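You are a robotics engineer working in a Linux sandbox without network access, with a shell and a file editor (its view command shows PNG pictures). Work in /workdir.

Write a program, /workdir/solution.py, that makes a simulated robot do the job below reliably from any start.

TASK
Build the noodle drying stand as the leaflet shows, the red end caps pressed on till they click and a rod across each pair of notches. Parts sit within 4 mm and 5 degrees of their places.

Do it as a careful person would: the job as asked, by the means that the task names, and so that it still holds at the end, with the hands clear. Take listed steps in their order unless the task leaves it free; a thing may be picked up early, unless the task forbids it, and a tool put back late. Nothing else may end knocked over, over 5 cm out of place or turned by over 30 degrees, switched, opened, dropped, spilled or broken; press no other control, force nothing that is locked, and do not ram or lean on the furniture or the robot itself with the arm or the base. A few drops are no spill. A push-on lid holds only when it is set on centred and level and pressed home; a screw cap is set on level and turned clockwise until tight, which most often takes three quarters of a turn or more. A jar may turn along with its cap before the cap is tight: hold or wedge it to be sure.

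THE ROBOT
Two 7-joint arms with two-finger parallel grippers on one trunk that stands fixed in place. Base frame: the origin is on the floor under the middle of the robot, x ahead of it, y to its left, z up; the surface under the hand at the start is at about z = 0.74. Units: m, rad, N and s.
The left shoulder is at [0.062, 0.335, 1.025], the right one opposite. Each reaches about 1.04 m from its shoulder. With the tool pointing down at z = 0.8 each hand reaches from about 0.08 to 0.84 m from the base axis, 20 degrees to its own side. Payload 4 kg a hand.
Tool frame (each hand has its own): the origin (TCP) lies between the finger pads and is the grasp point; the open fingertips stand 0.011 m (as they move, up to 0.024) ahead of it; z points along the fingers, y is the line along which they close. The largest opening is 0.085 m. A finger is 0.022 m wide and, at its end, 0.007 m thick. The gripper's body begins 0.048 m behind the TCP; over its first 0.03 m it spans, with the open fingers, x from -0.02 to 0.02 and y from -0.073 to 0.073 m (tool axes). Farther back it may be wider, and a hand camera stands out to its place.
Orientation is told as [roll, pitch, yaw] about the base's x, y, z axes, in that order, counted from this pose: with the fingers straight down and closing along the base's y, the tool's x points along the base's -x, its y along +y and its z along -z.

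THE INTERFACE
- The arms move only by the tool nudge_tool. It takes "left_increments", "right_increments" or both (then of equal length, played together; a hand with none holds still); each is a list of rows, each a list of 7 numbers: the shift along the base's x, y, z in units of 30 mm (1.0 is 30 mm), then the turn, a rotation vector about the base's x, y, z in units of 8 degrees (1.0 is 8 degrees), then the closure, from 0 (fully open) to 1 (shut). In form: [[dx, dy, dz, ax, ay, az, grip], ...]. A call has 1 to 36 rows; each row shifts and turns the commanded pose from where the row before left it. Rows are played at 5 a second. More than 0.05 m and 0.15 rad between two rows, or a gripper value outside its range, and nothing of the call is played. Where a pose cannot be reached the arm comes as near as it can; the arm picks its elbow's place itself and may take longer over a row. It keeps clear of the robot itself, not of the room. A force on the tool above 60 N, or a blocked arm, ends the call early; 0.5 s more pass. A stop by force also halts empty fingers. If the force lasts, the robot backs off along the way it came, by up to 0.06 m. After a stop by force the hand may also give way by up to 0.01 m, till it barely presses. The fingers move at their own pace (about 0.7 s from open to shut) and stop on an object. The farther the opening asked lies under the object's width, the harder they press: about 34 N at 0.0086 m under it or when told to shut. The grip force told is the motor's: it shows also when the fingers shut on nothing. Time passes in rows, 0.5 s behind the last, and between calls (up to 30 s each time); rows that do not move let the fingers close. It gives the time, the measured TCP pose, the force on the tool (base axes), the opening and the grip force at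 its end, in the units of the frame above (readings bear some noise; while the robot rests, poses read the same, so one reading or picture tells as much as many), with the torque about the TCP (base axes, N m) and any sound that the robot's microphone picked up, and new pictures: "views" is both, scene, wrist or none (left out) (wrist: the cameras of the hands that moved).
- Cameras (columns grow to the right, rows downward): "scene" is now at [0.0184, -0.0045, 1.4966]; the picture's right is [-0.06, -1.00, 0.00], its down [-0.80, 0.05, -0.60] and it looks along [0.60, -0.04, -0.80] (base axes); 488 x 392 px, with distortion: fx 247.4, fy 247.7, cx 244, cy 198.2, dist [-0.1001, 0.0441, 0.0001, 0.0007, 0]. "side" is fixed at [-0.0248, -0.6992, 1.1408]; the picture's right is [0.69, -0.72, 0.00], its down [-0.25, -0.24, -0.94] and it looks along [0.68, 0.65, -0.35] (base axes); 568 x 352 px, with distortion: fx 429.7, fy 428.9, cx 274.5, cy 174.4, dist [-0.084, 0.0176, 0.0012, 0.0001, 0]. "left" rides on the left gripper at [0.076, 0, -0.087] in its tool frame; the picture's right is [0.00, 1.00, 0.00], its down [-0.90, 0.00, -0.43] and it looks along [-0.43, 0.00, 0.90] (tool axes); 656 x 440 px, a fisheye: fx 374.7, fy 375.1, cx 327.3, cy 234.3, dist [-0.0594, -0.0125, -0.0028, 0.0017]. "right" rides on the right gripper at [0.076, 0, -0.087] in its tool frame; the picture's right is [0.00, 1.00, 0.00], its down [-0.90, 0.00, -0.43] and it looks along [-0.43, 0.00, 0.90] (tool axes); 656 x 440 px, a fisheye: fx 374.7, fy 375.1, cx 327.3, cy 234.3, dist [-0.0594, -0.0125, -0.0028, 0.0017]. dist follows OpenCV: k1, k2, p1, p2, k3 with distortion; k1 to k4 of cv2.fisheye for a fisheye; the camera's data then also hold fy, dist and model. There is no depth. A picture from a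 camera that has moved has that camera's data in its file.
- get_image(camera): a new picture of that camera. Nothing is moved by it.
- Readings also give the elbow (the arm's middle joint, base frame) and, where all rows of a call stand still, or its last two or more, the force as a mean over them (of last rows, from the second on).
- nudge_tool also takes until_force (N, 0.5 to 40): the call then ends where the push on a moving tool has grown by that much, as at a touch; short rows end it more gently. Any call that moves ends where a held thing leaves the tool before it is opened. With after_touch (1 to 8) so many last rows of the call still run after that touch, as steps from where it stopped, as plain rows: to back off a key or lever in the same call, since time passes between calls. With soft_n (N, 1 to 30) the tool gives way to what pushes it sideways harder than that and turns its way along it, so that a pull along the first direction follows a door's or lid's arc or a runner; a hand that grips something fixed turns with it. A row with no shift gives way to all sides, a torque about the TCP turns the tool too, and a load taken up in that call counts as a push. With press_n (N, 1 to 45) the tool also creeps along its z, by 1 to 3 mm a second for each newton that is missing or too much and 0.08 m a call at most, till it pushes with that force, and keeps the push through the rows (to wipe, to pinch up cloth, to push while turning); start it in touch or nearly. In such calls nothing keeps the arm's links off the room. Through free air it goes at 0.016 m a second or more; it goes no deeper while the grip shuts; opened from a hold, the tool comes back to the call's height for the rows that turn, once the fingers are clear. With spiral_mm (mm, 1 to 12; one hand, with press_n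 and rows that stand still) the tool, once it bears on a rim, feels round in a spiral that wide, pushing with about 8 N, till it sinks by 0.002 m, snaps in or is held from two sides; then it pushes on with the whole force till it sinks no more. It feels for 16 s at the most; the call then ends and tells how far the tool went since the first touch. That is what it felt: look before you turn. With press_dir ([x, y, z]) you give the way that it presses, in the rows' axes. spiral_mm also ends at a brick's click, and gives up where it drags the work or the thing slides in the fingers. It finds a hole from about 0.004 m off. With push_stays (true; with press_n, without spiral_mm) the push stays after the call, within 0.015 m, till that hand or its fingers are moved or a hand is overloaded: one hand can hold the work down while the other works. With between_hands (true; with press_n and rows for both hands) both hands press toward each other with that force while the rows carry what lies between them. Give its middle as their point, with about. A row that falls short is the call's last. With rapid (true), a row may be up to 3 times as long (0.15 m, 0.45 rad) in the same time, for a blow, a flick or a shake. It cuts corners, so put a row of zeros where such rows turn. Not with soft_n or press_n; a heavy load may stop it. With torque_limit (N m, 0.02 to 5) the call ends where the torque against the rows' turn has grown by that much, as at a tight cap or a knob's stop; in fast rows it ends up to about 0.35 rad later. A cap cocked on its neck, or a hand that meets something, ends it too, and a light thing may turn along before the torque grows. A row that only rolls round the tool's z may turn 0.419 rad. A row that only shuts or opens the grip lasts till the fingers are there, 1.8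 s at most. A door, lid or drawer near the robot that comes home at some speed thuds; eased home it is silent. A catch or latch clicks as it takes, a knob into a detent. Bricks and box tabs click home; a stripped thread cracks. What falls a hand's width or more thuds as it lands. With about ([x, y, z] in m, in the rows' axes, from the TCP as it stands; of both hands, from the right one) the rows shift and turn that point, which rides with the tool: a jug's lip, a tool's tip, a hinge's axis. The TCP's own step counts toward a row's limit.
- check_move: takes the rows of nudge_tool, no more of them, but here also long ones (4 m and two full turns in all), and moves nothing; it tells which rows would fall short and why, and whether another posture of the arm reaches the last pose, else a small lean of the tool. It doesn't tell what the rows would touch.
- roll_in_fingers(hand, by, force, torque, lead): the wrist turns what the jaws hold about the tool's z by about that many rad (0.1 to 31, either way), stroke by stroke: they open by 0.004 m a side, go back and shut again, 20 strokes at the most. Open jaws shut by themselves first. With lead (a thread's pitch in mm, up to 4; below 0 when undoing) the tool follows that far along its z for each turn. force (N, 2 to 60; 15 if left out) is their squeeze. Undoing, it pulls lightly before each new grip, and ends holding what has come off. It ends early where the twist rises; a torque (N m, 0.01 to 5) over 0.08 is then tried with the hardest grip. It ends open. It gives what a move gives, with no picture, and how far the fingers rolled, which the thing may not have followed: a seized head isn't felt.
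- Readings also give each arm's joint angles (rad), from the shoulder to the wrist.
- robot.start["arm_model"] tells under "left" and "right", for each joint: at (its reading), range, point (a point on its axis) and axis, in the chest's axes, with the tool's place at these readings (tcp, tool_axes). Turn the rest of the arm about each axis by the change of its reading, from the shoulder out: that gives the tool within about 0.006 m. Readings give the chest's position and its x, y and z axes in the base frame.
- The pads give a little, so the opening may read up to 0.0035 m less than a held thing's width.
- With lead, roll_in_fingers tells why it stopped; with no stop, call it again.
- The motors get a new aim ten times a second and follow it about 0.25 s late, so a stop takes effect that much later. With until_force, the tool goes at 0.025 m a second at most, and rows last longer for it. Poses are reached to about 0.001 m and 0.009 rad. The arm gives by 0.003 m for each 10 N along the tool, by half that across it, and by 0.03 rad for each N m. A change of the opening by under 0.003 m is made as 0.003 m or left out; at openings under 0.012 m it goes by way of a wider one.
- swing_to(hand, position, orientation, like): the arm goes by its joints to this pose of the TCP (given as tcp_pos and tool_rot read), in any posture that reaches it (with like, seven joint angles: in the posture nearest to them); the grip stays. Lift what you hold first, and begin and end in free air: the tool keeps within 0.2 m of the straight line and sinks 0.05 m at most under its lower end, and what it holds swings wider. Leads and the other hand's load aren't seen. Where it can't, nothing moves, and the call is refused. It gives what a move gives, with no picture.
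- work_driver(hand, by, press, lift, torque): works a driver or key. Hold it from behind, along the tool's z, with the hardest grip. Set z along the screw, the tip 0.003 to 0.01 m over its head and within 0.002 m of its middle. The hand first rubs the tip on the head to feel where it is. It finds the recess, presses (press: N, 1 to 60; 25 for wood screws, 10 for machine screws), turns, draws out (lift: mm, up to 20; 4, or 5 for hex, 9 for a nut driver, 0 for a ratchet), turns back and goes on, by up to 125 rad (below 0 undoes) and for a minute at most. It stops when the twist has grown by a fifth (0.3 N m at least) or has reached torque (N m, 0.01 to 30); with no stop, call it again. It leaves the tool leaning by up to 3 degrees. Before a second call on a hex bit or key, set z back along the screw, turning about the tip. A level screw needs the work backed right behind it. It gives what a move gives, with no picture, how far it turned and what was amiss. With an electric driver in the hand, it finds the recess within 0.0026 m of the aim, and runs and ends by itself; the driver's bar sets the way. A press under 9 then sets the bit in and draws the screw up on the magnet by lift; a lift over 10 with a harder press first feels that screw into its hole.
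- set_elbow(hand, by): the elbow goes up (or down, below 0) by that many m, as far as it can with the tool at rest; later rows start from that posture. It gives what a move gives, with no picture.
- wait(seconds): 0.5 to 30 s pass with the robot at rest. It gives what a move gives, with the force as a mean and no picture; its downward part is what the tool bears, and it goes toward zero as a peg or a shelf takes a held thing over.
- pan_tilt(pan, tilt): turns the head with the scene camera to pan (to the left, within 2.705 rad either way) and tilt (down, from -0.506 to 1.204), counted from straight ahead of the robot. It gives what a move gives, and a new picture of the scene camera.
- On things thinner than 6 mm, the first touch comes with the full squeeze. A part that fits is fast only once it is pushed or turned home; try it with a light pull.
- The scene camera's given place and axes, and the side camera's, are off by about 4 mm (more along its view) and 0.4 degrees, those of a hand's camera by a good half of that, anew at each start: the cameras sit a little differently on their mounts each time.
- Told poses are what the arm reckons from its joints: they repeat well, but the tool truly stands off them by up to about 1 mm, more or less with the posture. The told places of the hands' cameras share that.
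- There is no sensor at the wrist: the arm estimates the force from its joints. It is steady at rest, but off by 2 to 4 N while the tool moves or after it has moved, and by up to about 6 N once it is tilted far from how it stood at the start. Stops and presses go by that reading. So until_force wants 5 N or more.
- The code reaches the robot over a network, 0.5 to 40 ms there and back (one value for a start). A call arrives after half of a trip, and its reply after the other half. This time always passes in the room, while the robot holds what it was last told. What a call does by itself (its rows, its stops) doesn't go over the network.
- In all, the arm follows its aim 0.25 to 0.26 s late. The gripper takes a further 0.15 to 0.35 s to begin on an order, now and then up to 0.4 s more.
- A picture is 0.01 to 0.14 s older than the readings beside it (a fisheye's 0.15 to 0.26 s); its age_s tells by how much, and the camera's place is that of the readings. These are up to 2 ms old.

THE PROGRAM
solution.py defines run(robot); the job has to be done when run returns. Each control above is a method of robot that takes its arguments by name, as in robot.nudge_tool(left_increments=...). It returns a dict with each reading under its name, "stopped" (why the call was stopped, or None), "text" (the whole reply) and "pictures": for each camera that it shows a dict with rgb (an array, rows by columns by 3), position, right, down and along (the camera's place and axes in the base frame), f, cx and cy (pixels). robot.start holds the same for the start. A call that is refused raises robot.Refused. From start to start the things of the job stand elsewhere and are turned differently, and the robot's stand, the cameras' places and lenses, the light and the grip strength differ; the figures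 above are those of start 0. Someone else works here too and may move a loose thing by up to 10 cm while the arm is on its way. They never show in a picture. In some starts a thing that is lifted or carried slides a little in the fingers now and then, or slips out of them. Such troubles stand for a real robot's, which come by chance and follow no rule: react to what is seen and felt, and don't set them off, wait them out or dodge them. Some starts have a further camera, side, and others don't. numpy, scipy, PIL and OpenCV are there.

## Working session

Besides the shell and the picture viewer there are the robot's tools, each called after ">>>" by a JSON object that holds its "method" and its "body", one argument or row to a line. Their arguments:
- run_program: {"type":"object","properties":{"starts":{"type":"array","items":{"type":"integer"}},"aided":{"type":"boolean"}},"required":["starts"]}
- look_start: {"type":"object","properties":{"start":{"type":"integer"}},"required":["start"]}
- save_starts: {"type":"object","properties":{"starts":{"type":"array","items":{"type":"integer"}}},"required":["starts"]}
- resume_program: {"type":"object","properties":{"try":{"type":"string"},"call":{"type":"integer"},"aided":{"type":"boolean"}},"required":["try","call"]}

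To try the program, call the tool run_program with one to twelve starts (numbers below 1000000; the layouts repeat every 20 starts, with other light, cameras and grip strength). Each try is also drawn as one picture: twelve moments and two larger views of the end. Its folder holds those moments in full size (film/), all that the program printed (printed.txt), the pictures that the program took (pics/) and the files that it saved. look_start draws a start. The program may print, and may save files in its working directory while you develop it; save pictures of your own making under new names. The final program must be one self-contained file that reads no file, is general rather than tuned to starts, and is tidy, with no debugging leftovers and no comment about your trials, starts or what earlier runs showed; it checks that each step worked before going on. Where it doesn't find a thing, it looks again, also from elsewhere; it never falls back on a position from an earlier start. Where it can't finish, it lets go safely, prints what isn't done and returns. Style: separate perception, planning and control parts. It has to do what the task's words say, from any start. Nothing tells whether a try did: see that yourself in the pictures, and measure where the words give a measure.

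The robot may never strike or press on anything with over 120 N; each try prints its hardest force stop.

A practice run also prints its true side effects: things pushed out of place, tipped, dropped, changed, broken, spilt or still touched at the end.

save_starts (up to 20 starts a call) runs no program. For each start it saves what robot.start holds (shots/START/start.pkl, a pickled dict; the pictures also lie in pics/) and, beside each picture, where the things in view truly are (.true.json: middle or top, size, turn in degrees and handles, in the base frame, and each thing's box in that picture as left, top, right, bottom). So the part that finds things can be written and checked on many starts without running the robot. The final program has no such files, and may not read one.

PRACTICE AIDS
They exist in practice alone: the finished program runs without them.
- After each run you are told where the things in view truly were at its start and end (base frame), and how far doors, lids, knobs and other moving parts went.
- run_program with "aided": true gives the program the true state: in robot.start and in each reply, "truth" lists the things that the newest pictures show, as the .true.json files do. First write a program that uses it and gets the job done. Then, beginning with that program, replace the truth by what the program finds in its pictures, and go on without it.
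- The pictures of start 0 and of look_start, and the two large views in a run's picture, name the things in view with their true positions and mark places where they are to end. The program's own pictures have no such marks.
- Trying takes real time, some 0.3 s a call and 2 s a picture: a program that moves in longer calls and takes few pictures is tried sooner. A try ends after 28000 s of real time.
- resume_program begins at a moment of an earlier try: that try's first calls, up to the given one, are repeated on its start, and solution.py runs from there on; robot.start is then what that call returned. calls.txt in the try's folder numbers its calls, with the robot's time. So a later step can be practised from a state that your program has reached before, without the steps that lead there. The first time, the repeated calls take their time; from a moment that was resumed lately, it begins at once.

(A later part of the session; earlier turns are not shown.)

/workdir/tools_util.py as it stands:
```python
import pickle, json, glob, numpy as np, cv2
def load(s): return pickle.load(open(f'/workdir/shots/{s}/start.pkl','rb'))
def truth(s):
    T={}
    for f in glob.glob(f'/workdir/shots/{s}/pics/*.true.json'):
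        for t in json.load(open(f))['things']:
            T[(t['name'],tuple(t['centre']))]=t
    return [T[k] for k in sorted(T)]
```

View /workdir/tmp/scenes.png

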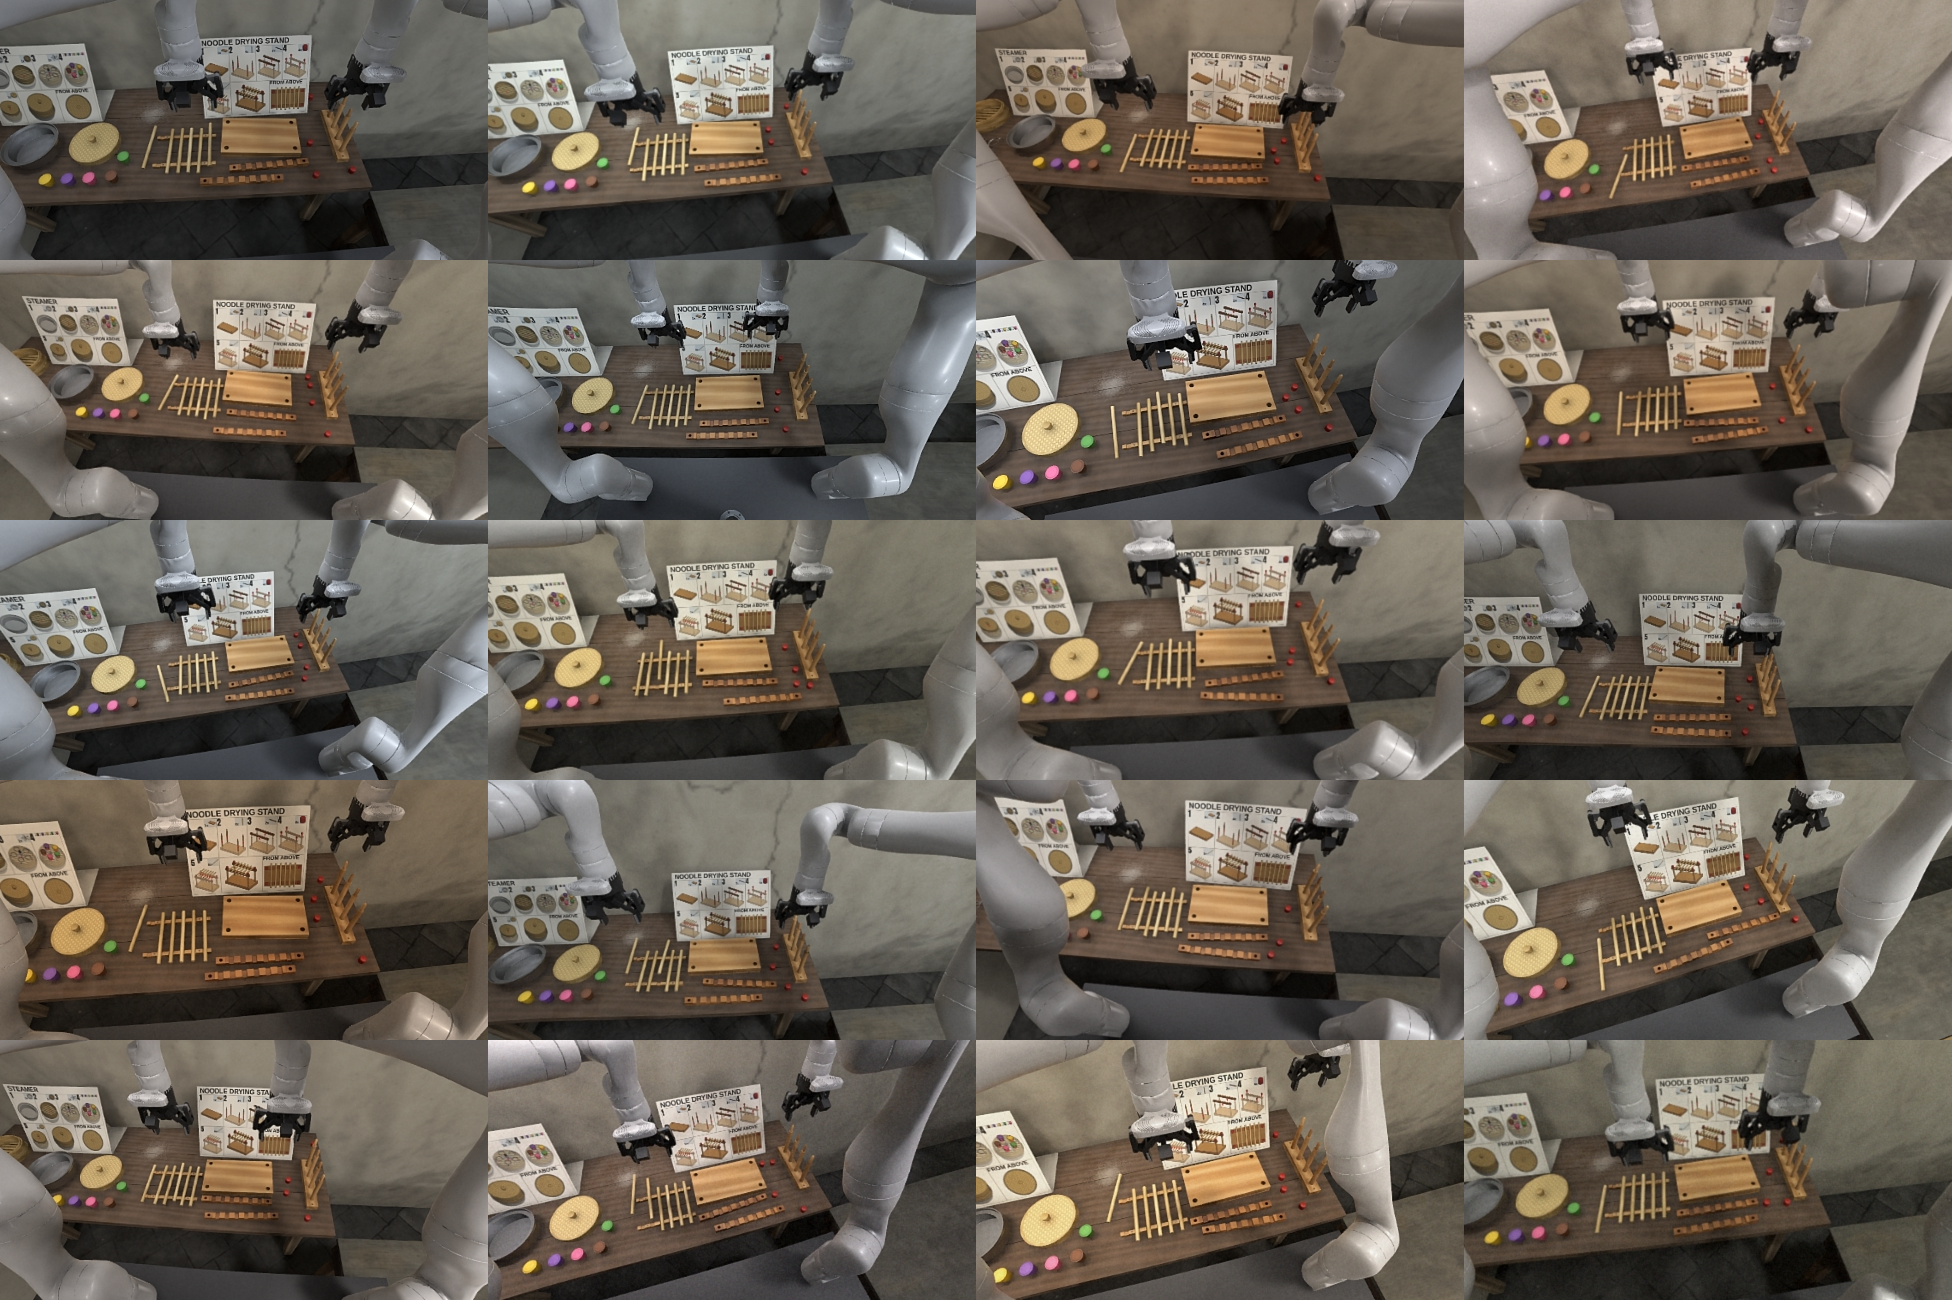

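```bash
cd /workdir; python3 -c "
from tools_util import *
for s in range(20):
    T=truth(s)
    g=lambda n:[t for t in T if t['name']==n]
    print(s,'base',[(t['centre'][:2],t['yaw']) for t in g('wooden base')],'rails',[(t['centre'][:2],t['yaw']) for t in g('notched rail')],'post0',g('post')[0]['centre'][:2],len(g('post')))
    print('    caps',[(t['centre'],t['tilt']) for t in g('red end cap')], set(t['name'] for t in T)-{'wooden base','notched rail','post','red end cap','noodle rod'})
    print('    rods',[(*t['centre'],int(t['yaw'])) for t in sorted(g('noodle rod'),key=lambda t:t['centre'][1])])
"
```

```text
0 base [([0.576, -0.102], -93.0)] rails [([0.403, -0.025], -90.0), ([0.455, -0.122], -87.0)] post0 [0.493, -0.387] 4
    caps [([0.409, -0.278, 0.751], 0), ([0.543, -0.286, 0.751], 0), ([0.784, -0.343, 0.751], 0)] set()
    rods [(0.555, 0.085, 0.758, -90), (0.529, 0.119, 0.758, -91), (0.533, 0.156, 0.758, -90), (0.533, 0.19, 0.758, -90), (0.533, 0.228, 0.758, -90), (0.562, 0.31, 0.746, -95)]
1 base [([0.582, -0.039], -94.0)] rails [([0.39, -0.083], -90.0), ([0.457, -0.049], -89.0)] post0 [0.493, -0.337] 4
    caps [([0.55, -0.22, 0.751], 0), ([0.616, -0.221, 0.751], 0), ([0.744, -0.334, 0.751], 0)] set()
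    rods [(0.526, 0.132, 0.758, -90), (0.533, 0.17, 0.758, -90), (0.533, 0.206, 0.758, -90), (0.533, 0.24, 0.758, -90), (0.515, 0.277, 0.758, -89), (0.593, 0.34, 0.746, -93)]
2 base [([0.628, 0.004], -91.0)] rails [([0.452, -0.008], -87.0), ([0.508, 0.011], -86.0)] post0 [0.543, -0.287] 4
    caps [([0.55, -0.187, 0.751], 0), ([0.599, -0.178, 0.751], 0), ([0.651, -0.224, 0.751], 0)] set()
    rods [(0.583, 0.184, 0.758, -90), (0.583, 0.22, 0.758, -90), (0.583, 0.256, 0.758, -90), (0.583, 0.29, 0.758, -90), (0.583, 0.328, 0.758, -90), (0.56, 0.402, 0.746, -91)]
3 base [([0.482, -0.115], -86.0)] rails [([0.295, -0.124], -87.0), ([0.361, -0.097], -90.0)] post0 [0.393, -0.387] 4
    caps [([0.34, -0.317, 0.751], 0), ([0.462, -0.304, 0.751], 0), ([0.538, -0.342, 0.751], 0)] set()
    rods [(0.433, 0.084, 0.758, -90), (0.433, 0.12, 0.758, -90), (0.433, 0.156, 0.758, -90), (0.427, 0.192, 0.758, -91), (0.433, 0.228, 0.758, -90), (0.375, 0.296, 0.746, -107)]
4 base [([0.537, -0.036], -93.0)] rails [([0.332, -0.008], -90.0), ([0.409, -0.051], -93.0)] post0 [0.443, -0.337] 4
    caps [([0.478, -0.266, 0.751], 0), ([0.568, -0.268, 0.751], 0), ([0.613, -0.263, 0.751], 0)] set()
    rods [(0.483, 0.134, 0.758, -90), (0.471, 0.169, 0.758, -91), (0.483, 0.206, 0.758, -90), (0.483, 0.24, 0.758, -90), (0.483, 0.278, 0.758, -90), (0.506, 0.352, 0.746, -101)]
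5 base [([0.434, 0.011], -88.0)] rails [([0.247, 0.038], 91.0), ([0.301, -0.012], -88.0)] post0 [0.343, -0.287] 4
    caps [([0.271, -0.216, 0.751], 0), ([0.358, -0.191, 0.751], 0), ([0.632, -0.24, 0.751], 0)] set()
    rods [(0.383, 0.184, 0.758, -90), (0.375, 0.22, 0.758, -90), (0.383, 0.256, 0.758, -90), (0.383, 0.29, 0.758, -90), (0.366, 0.327, 0.758, -89), (0.392, 0.397, 0.746, -98)]
6 base [([0.433, -0.133], -92.0)] rails [([0.246, -0.19], -88.0), ([0.314, -0.157], -88.0)] post0 [0.343, -0.437] 4
    caps [([0.34, -0.352, 0.751], 0), ([0.394, -0.325, 0.751], 0), ([0.429, -0.37, 0.751], 0)] set()
    rods [(0.383, 0.034, 0.758, -90), (0.39, 0.07, 0.758, -90), (0.404, 0.106, 0.758, -89), (0.383, 0.14, 0.758, -90), (0.374, 0.175, 0.758, -90), (0.387, 0.261, 0.746, -85)]
7 base [([0.477, -0.096], -87.0)] rails [([0.301, -0.111], -86.0), ([0.355, -0.084], -92.0)] post0 [0.393, -0.387] 4
    caps [([0.344, -0.312, 0.751], 0), ([0.498, -0.313, 0.751], 0), ([0.562, -0.427, 0.751], 0)] set()
    rods [(0.433, 0.084, 0.758, -90), (0.433, 0.12, 0.758, -90), (0.426, 0.154, 0.758, -90), (0.433, 0.19, 0.758, -90), (0.417, 0.227, 0.758, -90), (0.431, 0.304, 0.746, -86)]
8 base [([0.536, -0.169], -90.0)] rails [([0.34, -0.135], -92.0), ([0.408, -0.155], -87.0)] post0 [0.443, -0.437] 4
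    caps [([0.383, -0.336, 0.751], 0), ([0.556, -0.374, 0.751], 0), ([0.624, -0.375, 0.751], 0)] set()
    rods [(0.483, 0.034, 0.758, -90), (0.474, 0.069, 0.758, -89), (0.483, 0.106, 0.758, -90), (0.483, 0.14, 0.758, -90), (0.483, 0.178, 0.758, -90), (0.458, 0.255, 0.746, -74)]
9 base [([0.533, -0.047], -90.0)] rails [([0.345, -0.138], -90.0), ([0.417, -0.065], -93.0)] post0 [0.443, -0.337] 4
    caps [([0.396, -0.273, 0.751], 0), ([0.458, -0.283, 0.751], 0), ([0.568, -0.266, 0.751], 0)] set()
    rods [(0.482, 0.132, 0.758, -90), (0.47, 0.17, 0.758, -91), (0.483, 0.206, 0.758, -90), (0.544, 0.241, 0.758, -87), (0.483, 0.278, 0.758, -90), (0.483, 0.312, 0.758, -90)]
10 base [([0.493, -0.085], -90.0)] rails [([0.295, -0.092], -95.0), ([0.361, -0.109], -86.0)] post0 [0.393, -0.387] 4
    caps [([0.419, -0.284, 0.751], 0), ([0.467, -0.302, 0.751], 0), ([0.702, -0.384, 0.751], 0)] set()
    rods [(0.433, 0.084, 0.758, -90), (0.433, 0.12, 0.758, -90), (0.449, 0.156, 0.758, -90), (0.433, 0.19, 0.758, -90), (0.433, 0.228, 0.758, -90), (0.458, 0.304, 0.746, -110)]
11 base [([0.538, 0.066], -93.0)] rails [([0.344, 0.048], -93.0), ([0.399, 0.045], -90.0)] post0 [0.443, -0.237] 4
    caps [([0.346, -0.139, 0.751], 0), ([0.479, -0.128, 0.751], 0), ([0.57, -0.183, 0.751], 0)] set()
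    rods [(0.483, 0.234, 0.758, -90), (0.483, 0.27, 0.758, -90), (0.483, 0.306, 0.758, -90), (0.492, 0.342, 0.758, -90), (0.481, 0.376, 0.758, -90), (0.494, 0.457, 0.746, -93)]
12 base [([0.483, -0.122], -95.0)] rails [([0.285, -0.054], 90.0), ([0.33, -0.089], -92.0)] post0 [0.393, -0.387] 4
    caps [([0.462, -0.305, 0.751], 0), ([0.545, -0.315, 0.751], 0), ([0.636, -0.364, 0.751], 0)] set()
    rods [(0.429, 0.082, 0.758, -90), (0.433, 0.12, 0.758, -90), (0.433, 0.156, 0.758, -90), (0.433, 0.19, 0.758, -90), (0.433, 0.228, 0.758, -90), (0.484, 0.315, 0.746, -100)]
13 base [([0.594, 0.005], -89.0)] rails [([0.4, 0.01], -90.0), ([0.462, -0.052], -96.0)] post0 [0.493, -0.287] 4
    caps [([0.439, -0.231, 0.751], 0), ([0.53, -0.19, 0.751], 0), ([0.631, -0.223, 0.751], 0)] set()
    rods [(0.533, 0.184, 0.758, -90), (0.533, 0.22, 0.758, -90), (0.602, 0.255, 0.758, -93), (0.533, 0.29, 0.758, -90), (0.533, 0.328, 0.758, -90), (0.622, 0.401, 0.746, -88)]
14 base [([0.483, 0.003], -90.0)] rails [([0.296, 0.028], -93.0), ([0.356, 0.001], -87.0)] post0 [0.393, -0.287] 4
    caps [([0.347, -0.179, 0.751], 0), ([0.486, -0.218, 0.751], 0), ([0.513, -0.332, 0.751], 0)] set()
    rods [(0.433, 0.184, 0.758, -90), (0.455, 0.22, 0.758, -89), (0.433, 0.256, 0.758, -90), (0.433, 0.29, 0.758, -90), (0.454, 0.326, 0.758, -91), (0.454, 0.395, 0.746, -90)]
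15 base [([0.481, -0.137], -89.0)] rails [([0.3, -0.069], -85.0), ([0.353, -0.27], -90.0)] post0 [0.393, -0.437] 4
    caps [([0.433, -0.373, 0.751], 0), ([0.514, -0.346, 0.751], 0), ([0.671, -0.414, 0.751], 0)] set()
    rods [(0.433, 0.034, 0.758, -90), (0.447, 0.07, 0.758, -91), (0.433, 0.106, 0.758, -90), (0.433, 0.14, 0.758, -90), (0.433, 0.178, 0.758, -90), (0.372, 0.24, 0.746, -91)]
16 base [([0.535, 0.058], -89.0)] rails [([0.361, 0.034], -87.0), ([0.426, 0.057], -90.0)] post0 [0.443, -0.237] 4
    caps [([0.472, -0.14, 0.751], 0), ([0.535, -0.152, 0.751], 0), ([0.755, -0.287, 0.751], 0)] set()
    rods [(0.483, 0.234, 0.758, -90), (0.483, 0.27, 0.758, -90), (0.501, 0.305, 0.758, -89), (0.483, 0.34, 0.758, -90), (0.483, 0.378, 0.758, -90), (0.494, 0.44, 0.746, -90)]
17 base [([0.48, -0.143], 90.0)] rails [([0.298, -0.181], -88.0), ([0.36, -0.134], 95.0)] post0 [0.393, -0.437] 4
    caps [([0.368, -0.309, 0.751], 0), ([0.525, -0.363, 0.751], 0), ([0.529, -0.315, 0.751], 0)] set()
    rods [(0.433, 0.034, 0.758, -90), (0.433, 0.07, 0.758, -90), (0.433, 0.106, 0.758, -90), (0.433, 0.14, 0.758, -90), (0.49, 0.179, 0.758, -89), (0.537, 0.246, 0.746, -95)]
18 base [([0.44, -0.144], -88.0)] rails [([0.262, -0.164], -94.0), ([0.31, -0.133], -90.0)] post0 [0.343, -0.437] 4
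    caps [([0.35, -0.336, 0.751], 0), ([0.401, -0.349, 0.751], 0), ([0.597, -0.403, 0.751], 0)] set()
    rods [(0.383, 0.034, 0.758, -90), (0.383, 0.07, 0.758, -90), (0.383, 0.106, 0.758, -90), (0.383, 0.14, 0.758, -90), (0.383, 0.178, 0.758, -90), (0.471, 0.25, 0.746, -105)]
19 base [([0.581, -0.108], -86.0)] rails [([0.393, -0.082], -86.0), ([0.457, -0.097], -87.0)] post0 [0.493, -0.387] 4
    caps [([0.456, -0.266, 0.751], 0), ([0.589, -0.312, 0.751], 0), ([0.746, -0.414, 0.751], 0)] set()
    rods [(0.535, 0.083, 0.758, -91), (0.533, 0.12, 0.758, -90), (0.533, 0.156, 0.758, -90), (0.533, 0.19, 0.758, -90), (0.533, 0.228, 0.758, -90), (0.509, 0.303, 0.746, -92)]
```

>>> {"method": "look_start", "body": {
  "start": 5
}}

```text
time_s: 0.0
left_tcp_pos: [0.4969, 0.2198, 0.9909]
left_tool_rot: [0.0, 0.0, 0.002]
left_force: [0.0, 0.0, 0.0]
left_ft_torque: [0.0, 0.0, 0.0]
left_grip_width: 0.0853
left_gripper_force: 0.1
left_joint angles: [-0.328, 0.545, -0.916, 1.536, 0.443, 1.281, 2.496]
left_elbow: [0.2591, 0.406, 1.388]
right_tcp_pos: [0.5313, -0.1163, 0.9944]
right_tool_rot: [0.0, 0.0, 0.0]
right_force: [0.0, 0.0, 0.0]
right_ft_torque: [0.0, 0.0, 0.0]
right_grip_width: 0.0853
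right_gripper_force: 0.1
right_joint angles: [0.079, 0.613, -0.625, 1.288, 0.353, 1.349, 2.449]
right_elbow: [0.2991, -0.3182, 1.3709]
chest position: [0.0001, 0.0, 1.0248]
chest axes: [[1.0, 0.0004, 0.0], [-0.0004, 1.0, 0.0], [0.0, 0.0, 1.0]]
head pan, tilt: [-0.01, 1.068]
pictures: runs/002_start5/pics/000_scene.png, runs/002_start5/pics/000_right.png, runs/002_start5/pics/000_left.png, runs/002_start5/pics/000_side.png
```

```bash
cd /workdir; cat > lib0.py <<'E'
import numpy as np, cv2, pickle, json
from scipy.spatial.transform import Rotation as Rot
R0=np.diag([-1.,1.,-1.])
def rpy2R(r): return Rot.from_euler('xyz',r).as_matrix()@R0
def R2rpy(R): return Rot.from_matrix(R@R0).as_euler('xyz')
class Bot:
    def __init__(s,robot):
        s.r=robot; s.last=robot.start; s.grip={'left':0.,'right':0.}
    def pose(s,h): return np.array(s.last[h+'_tcp_pos']),rpy2R(s.last[h+'_tool_rot'])
    def rows(s,h,p,R,grip=None,step=0.04,astep=0.13):
        p0,Ra=s.pose(h)
        if grip is not None: s.grip[h]=grip
        d=np.array(p)-p0; w=Rot.from_matrix(R@Ra.T).as_rotvec()
        n=int(max(1,np.ceil(np.linalg.norm(d)/step),np.ceil(np.linalg.norm(w)/astep)))
        return [list(d/n/0.03)+list(w/n/np.radians(8))+[s.grip[h]]]*n
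    def move(s,h,p,R=None,grip=None,step=0.04,astep=0.13,**kw):
        if R is None: R=s.pose(h)[1]
        rows=[[float(v) for v in r] for r in s.rows(h,p,R,grip,step,astep)]
        while rows:
            s.last=s.r.nudge_tool(**{h+'_increments':rows[:36]},**kw); rows=rows[36:]
            if s.last['stopped']: break
        print(h,'->',np.round(p,4),'got',s.last[h+'_tcp_pos'],s.last[h+'_tool_rot'],'F',s.last[h+'_force'],'w',s.last[h+'_grip_width'],'t',s.last['time_s'],s.last['stopped'])
        return s.last
    def pic(s,c):
        o=s.r.get_image(camera=c); return o
E
cat > mk.sh <<'E'
#!/bin/bash
cat lib0.py $1 > solution.py
E
chmod +x mk.sh
cat > exp1.py <<'E'
def run(robot):
    b=Bot(robot)
    T=robot.start['truth']
    print(T)
    print([m for m in dir(robot) if not m.startswith('_')])
    # leaflet
    b.move('left',[0.45,0.25,1.08])
    b.move('right',[0.56,-0.11,1.0],rpy2R([0,-0.45,0]))
    o=b.pic('right'); print(o.keys(), o['text'])
    b.move('right',[0.66,-0.17,0.96],rpy2R([0,-0.55,0])); b.pic('right')
    b.move('right',[0.66,-0.04,0.96],rpy2R([0,-0.55,0])); b.pic('right')
    b.move('right',[0.56,-0.11,1.0],rpy2R([0,0,0]))
    b.move('right',[0.57,-0.11,0.88],rpy2R([0,0,0])); b.pic('right')
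    b.move('right',[0.43,-0.08,0.84],rpy2R([0,0,0])); b.pic('right')
    b.move('right',[0.43,-0.17,0.80],rpy2R([0,0,0])); b.pic('right')
    b.move('right',[0.41,-0.278,0.80],rpy2R([0,0,0])); b.pic('right')
    b.move('right',[0.36,-0.39,0.80],rpy2R([0,0,0])); b.pic('right')
    b.move('right',[0.36,-0.39,0.97],rpy2R([0,0,0])); b.pic('right')
    b.move('right',[0.49,-0.387,0.97],rpy2R([0,0,0])); b.pic('right')
    b.move('left',[0.53,0.19,0.88]); b.pic('left')
    b.move('left',[0.47,0.16,0.81]); b.pic('left')
    b.pic('scene');b.pic('side')
E
./mk.sh exp1.py
```

```text
(no output)
```

>>> {"method": "run_program", "body": {
  "starts": [0],
  "aided": true
}}

```text
start 0: the program ran to its end; ended at 22 s after 28 calls; force stops 0; side effects: none; picture: runs/003_start0/film.png
truly, at the start (base frame, m): wooden base middle [0.576, -0.102, 0.755], turned -93.0 degrees; post middle [0.658, -0.387, 0.831], turned -90.0 degrees; post middle [0.603, -0.387, 0.831], turned -90.0 degrees; post middle [0.548, -0.387, 0.831], turned -90.0 degrees; post middle [0.493, -0.387, 0.831], turned -90.0 degrees; notched rail middle [0.455, -0.122, 0.75], turned -87.0 degrees; notched rail middle [0.403, -0.025, 0.75], turned -90.0 degrees; noodle rod middle [0.555, 0.085, 0.758], turned -90.0 degrees; noodle rod middle [0.529, 0.119, 0.758], turned -91.0 degrees; noodle rod middle [0.533, 0.156, 0.758], turned -90.0 degrees; noodle rod middle [0.533, 0.19, 0.758], turned -90.0 degrees; noodle rod middle [0.533, 0.228, 0.758], turned -90.0 degrees; noodle rod middle [0.562, 0.31, 0.746], turned -95.0 degrees; red end cap middle [0.784, -0.343, 0.751], turned -34.0 degrees; red end cap middle [0.543, -0.286, 0.751], turned 85.0 degrees; red end cap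 middle [0.409, -0.278, 0.751], turned -101.0 degrees
truly, at the end (base frame, m): wooden base middle [0.576, -0.102, 0.755], turned -93.0 degrees; post middle [0.658, -0.387, 0.831], turned -90.0 degrees; post middle [0.603, -0.387, 0.831], turned -90.0 degrees; post middle [0.548, -0.387, 0.831], turned -90.0 degrees; post middle [0.493, -0.387, 0.831], turned -90.0 degrees; notched rail middle [0.455, -0.122, 0.75], turned -87.0 degrees; notched rail middle [0.403, -0.025, 0.75], turned -90.0 degrees; noodle rod middle [0.555, 0.085, 0.758], turned -90.0 degrees; noodle rod middle [0.529, 0.119, 0.758], turned -91.0 degrees; noodle rod middle [0.533, 0.156, 0.758], turned -90.0 degrees; noodle rod middle [0.533, 0.19, 0.758], turned -90.0 degrees; noodle rod middle [0.533, 0.228, 0.758], turned -90.0 degrees; noodle rod middle [0.562, 0.31, 0.746], turned -95.0 degrees; red end cap middle [0.784, -0.343, 0.751], turned -34.0 degrees; red end cap middle [0.543, -0.286, 0.751], turned 85.0 degrees; red end cap middle [0.409, -0.278, 0.751], turned -101.0 degrees
{'name': 'noodle rod', 'centre': [0.533, 0.228, 0.758], 'size': [0.012, 0.012, 0.19], 'yaw': -90.0, 'tilt': 90, 'foot_top_z': [0.751, 0.765]}, {'name': 'noodle rod', 'centre': [0.562, 0.31, 0.746], 'size': [0.012, 0.012, 0.19], 'yaw': -95.0, 'tilt': 90, 'foot_top_z': [0.739, 0.753]}, {'name': 'red end cap', 'centre': [0.784, -0.343, 0.751], 'size': [0.022, 0.022, 0.022], 'yaw': -34.0, 'tilt': 0, 'foot_top_z': [0.74, 0.762]}, {'name': 'red end cap', 'centre': [0.543, -0.286, 0.751], 'size': [0.022, 0.022, 0.022], 'yaw': 85.0, 'tilt': 0, 'foot_top_z': [0.74, 0.762]}, {'name': 'red end cap', 'centre': [0.409, -0.278, 0.751], 'size': [0.022, 0.022, 0.022], 'yaw': -101.0, 'tilt': 0, 'foot_top_z': [0.74, 0.762]}]
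['Refused', 'start']
left -> [0.45 0.25 1.08] got [0.4497, 0.2497, 1.0804] [-0.002, 0.0, 0.0] F [0.4, -1.9, 1.0] w 0.0851 t 1.7 None
right -> [ 0.56 -0.11  1.  ] got [0.5602, -0.1097, 1.0001] [-0.003, -0.445, -0.004] F [0.2, -0.8, -1.2] w 0.0851 t 3.4 None
dict_keys(['stopped', 'text', 'taken', 'truth', 'pictures']) taken
right -> [ 0.66 -0.17  0.96] got [0.66, -0.1707, 0.9605] [0.006, -0.549, 0.002] F [-0.2, -0.3, -0.7] w 0.0851 t 4.7 None
right -> [ 0.66 -0.04  0.96] got [0.659, -0.0393, 0.9598] [-0.004, -0.555, 0.004] F [2.3, 0.1, -1.7] w 0.0851 t 6.2 None
right -> [ 0.56 -0.11  1.  ] got [0.5604, -0.1094, 1.0001] [0.006, -0.005, 0.0] F [-0.2, -0.7, -1.7] w 0.0851 t 7.8 None
right -> [ 0.57 -0.11  0.88] got [0.5695, -0.1104, 0.8801] [-0.005, 0.003, 0.002] F [-0.3, -0.8, -1.7] w 0.0851 t 9.1 None
right -> [ 0.43 -0.08  0.84] got [0.4299, -0.0807, 0.8402] [-0.005, 0.002, 0.002] F [0.1, -0.2, -1.4] w 0.0851 t 10.5 None
right -> [ 0.43 -0.17  0.8 ] got [0.4304, -0.1695, 0.7994] [0.007, 0.004, -0.007] F [-0.6, 0.3, -0.3] w 0.0851 t 11.6 None
right -> [ 0.41  -0.278  0.8  ] got [0.4108, -0.2776, 0.8003] [-0.005, -0.007, 0.004] F [-1.7, 0.0, -0.5] w 0.0851 t 13.5 None
right -> [ 0.36 -0.39  0.8 ] got [0.3595, -0.3906, 0.8004] [0.005, 0.0, 0.003] F [-1.3, -0.1, -2.2] w 0.0851 t 14.8 None
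right -> [ 0.36 -0.39  0.97] got [0.3604, -0.3902, 0.9697] [-0.005, 0.005, -0.005] F [-0.5, -0.2, -1.8] w 0.0851 t 17.1 None
right -> [ 0.49  -0.387  0.97 ] got [0.4896, -0.387, 0.9697] [-0.004, -0.002, -0.005] F [-0.5, -1.0, -0.2] w 0.0851 t 19.1 None
left -> [0.53 0.19 0.88] got [0.5307, 0.1901, 0.8793] [0.001, 0.002, 0.0] F [-0.9, -0.3, 1.1] w 0.0851 t 20.9 None
left -> [0.47 0.16 0.81] got [0.4697, 0.1603, 0.81] [0.0, -0.001, 0.0] F [0.9, -0.3, 1.1] w 0.0851 t 22.0 None
```

```bash
cd /workdir; ls runs/003_start0 runs/003_start0/pics runs/003_start0/film; cat runs/003_start0/calls.txt | cut -c1-200 | head -8; cat > up.py <<'E'
import sys,cv2,numpy as np
# usage: up.py out scale rot files...
out=sys.argv[1]; sc=float(sys.argv[2]); cols=int(sys.argv[3])
ims=[]
for f in sys.argv[4:]:
    im=cv2.imread(f)
    if 'left' in f or 'right' in f: im=im[::-1,::-1]
    im=cv2.resize(im,None,fx=sc,fy=sc,interpolation=cv2.INTER_CUBIC)
    cv2.putText(im,f.split('/')[-1],(5,18),0,0.6,(0,255,255),1)
    ims.append(im)
H=max(i.shape[0] for i in ims); W=max(i.shape[1] for i in ims)
ims=[np.pad(i,((0,H-i.shape[0]),(0,W-i.shape[1]),(0,0))) for i in ims]
while len(ims)%cols: ims.append(np.zeros_like(ims[0]))
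cv2.imwrite(out,np.vstack([np.hstack(ims[i:i+cols]) for i in range(0,len(ims),cols)]))
E
P=runs/003_start0/pics; ls $P/*.png | head -30; python3 up.py tmp/a.png 2.2 1 $(ls $P/*right.png | sed -n 2p)
```

```text
runs/003_start0:
calls.txt
film
film.png
pics
printed.txt
solution.py

runs/003_start0/film:
00_0s.png
01_0s.png
02_6s.png
03_6s.png
04_12s.png
05_12s.png
06_17s.png
07_17s.png
08_22s.png
09_22s.png
10_22s.png
11_22s.png

runs/003_start0/pics:
000_left.json
000_left.png
000_right.json
000_right.png
000_scene.json
000_scene.png
000_side.json
000_side.png
003_right.json
003_right.png
005_right.json
005_right.png
008_right.json
008_right.png
011_right.json
011_right.png
013_right.json
013_right.png
016_right.json
016_right.png
018_right.json
018_right.png
020_right.json
020_right.png
023_right.json
023_right.png
025_right.json
025_right.png
027_left.json
027_left.png
029_left.json
029_left.png
030_scene.json
030_scene.png
031_side.json
031_side.png
1 1.7 s nudge_tool
2 3.4 s nudge_tool
3 3.4 s get_image
4 4.7 s nudge_tool
5 4.7 s get_image
6 6.2 s nudge_tool
7 6.2 s get_image
8 7.8 s nudge_tool
runs/003_start0/pics/000_left.png
runs/003_start0/pics/000_right.png
runs/003_start0/pics/000_scene.png
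runs/003_start0/pics/000_side.png
runs/003_start0/pics/003_right.png
runs/003_start0/pics/005_right.png
runs/003_start0/pics/008_right.png
runs/003_start0/pics/011_right.png
runs/003_start0/pics/013_right.png
runs/003_start0/pics/016_right.png
runs/003_start0/pics/018_right.png
runs/003_start0/pics/020_right.png
runs/003_start0/pics/023_right.png
runs/003_start0/pics/025_right.png
runs/003_start0/pics/027_left.png
runs/003_start0/pics/029_left.png
runs/003_start0/pics/030_scene.png
runs/003_start0/pics/031_side.png
```

View /workdir/tmp/a.png

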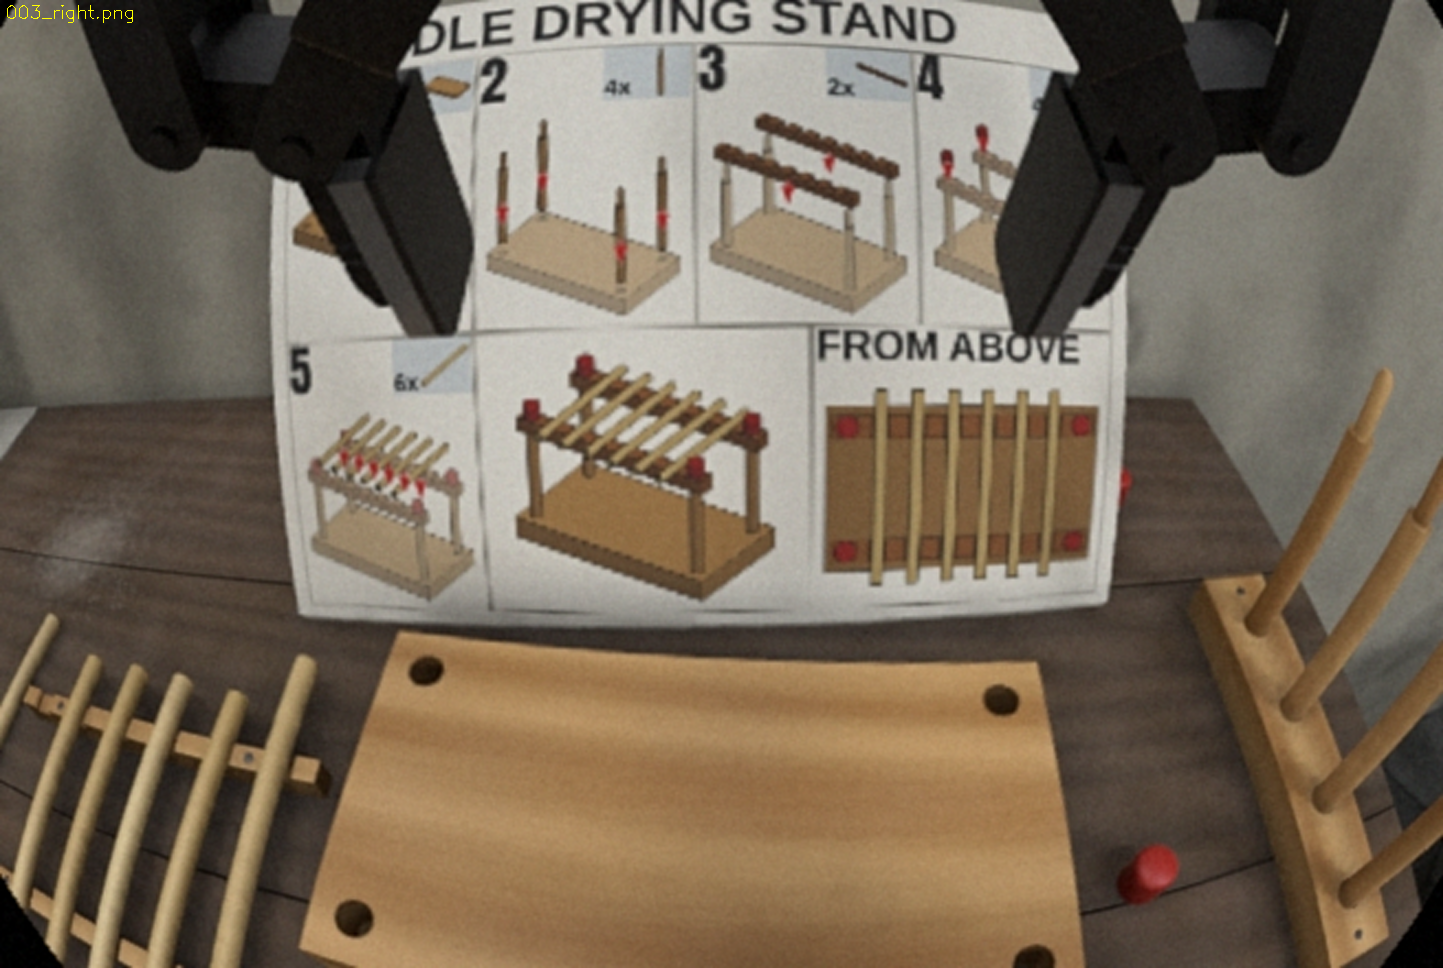

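```bash
cd /workdir; P=runs/003_start0/pics; python3 up.py tmp/a.png 1.4 2 $P/005_right.png $P/008_right.png $P/011_right.png $P/013_right.png;  python3 up.py tmp/b.png 1.4 2 $P/016_right.png $P/018_right.png $P/020_right.png $P/023_right.png;  python3 up.py tmp/c.png 1.4 2 $P/025_right.png $P/027_left.png $P/029_left.png $P/031_side.png; head -c 1500 runs/003_start0/printed.txt
```

```text
[{'name': 'wooden base', 'centre': [0.576, -0.102, 0.755], 'size': [0.284, 0.16, 0.03], 'yaw': -93.0, 'tilt': 0, 'foot_top_z': [0.74, 0.77]}, {'name': 'post', 'centre': [0.658, -0.387, 0.831], 'size': [0.016, 0.016, 0.183], 'yaw': -90.0, 'tilt': 0, 'foot_top_z': [0.74, 0.923]}, {'name': 'post', 'centre': [0.603, -0.387, 0.831], 'size': [0.016, 0.016, 0.183], 'yaw': -90.0, 'tilt': 0, 'foot_top_z': [0.74, 0.923]}, {'name': 'post', 'centre': [0.548, -0.387, 0.831], 'size': [0.016, 0.016, 0.183], 'yaw': -90.0, 'tilt': 0, 'foot_top_z': [0.74, 0.923]}, {'name': 'post', 'centre': [0.493, -0.387, 0.831], 'size': [0.016, 0.016, 0.183], 'yaw': -90.0, 'tilt': 0, 'foot_top_z': [0.74, 0.923]}, {'name': 'notched rail', 'centre': [0.455, -0.122, 0.75], 'size': [0.276, 0.022, 0.02], 'yaw': -87.0, 'tilt': 0, 'foot_top_z': [0.74, 0.76]}, {'name': 'notched rail', 'centre': [0.403, -0.025, 0.75], 'size': [0.276, 0.022, 0.02], 'yaw': -90.0, 'tilt': 0, 'foot_top_z': [0.74, 0.76]}, {'name': 'noodle rod', 'centre': [0.555, 0.085, 0.758], 'size': [0.012, 0.012, 0.19], 'yaw': -90.0, 'tilt': 90, 'foot_top_z': [0.749, 0.766]}, {'name': 'noodle rod', 'centre': [0.529, 0.119, 0.758], 'size': [0.012, 0.012, 0.19], 'yaw': -91.0, 'tilt': 90, 'foot_top_z': [0.751, 0.765]}, {'name': 'noodle rod', 'centre': [0.533, 0.156, 0.758], 'size': [0.012, 0.012, 0.19], 'yaw': -90.0, 'tilt': 90, 'foot_top_z': [0.751, 0.765]}, {'name':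 'noodle rod', 'centre': [0.533, 0.19, 0.758], 'size': [0.012, 0.012, 0.19], 'yaw': -90.0
```

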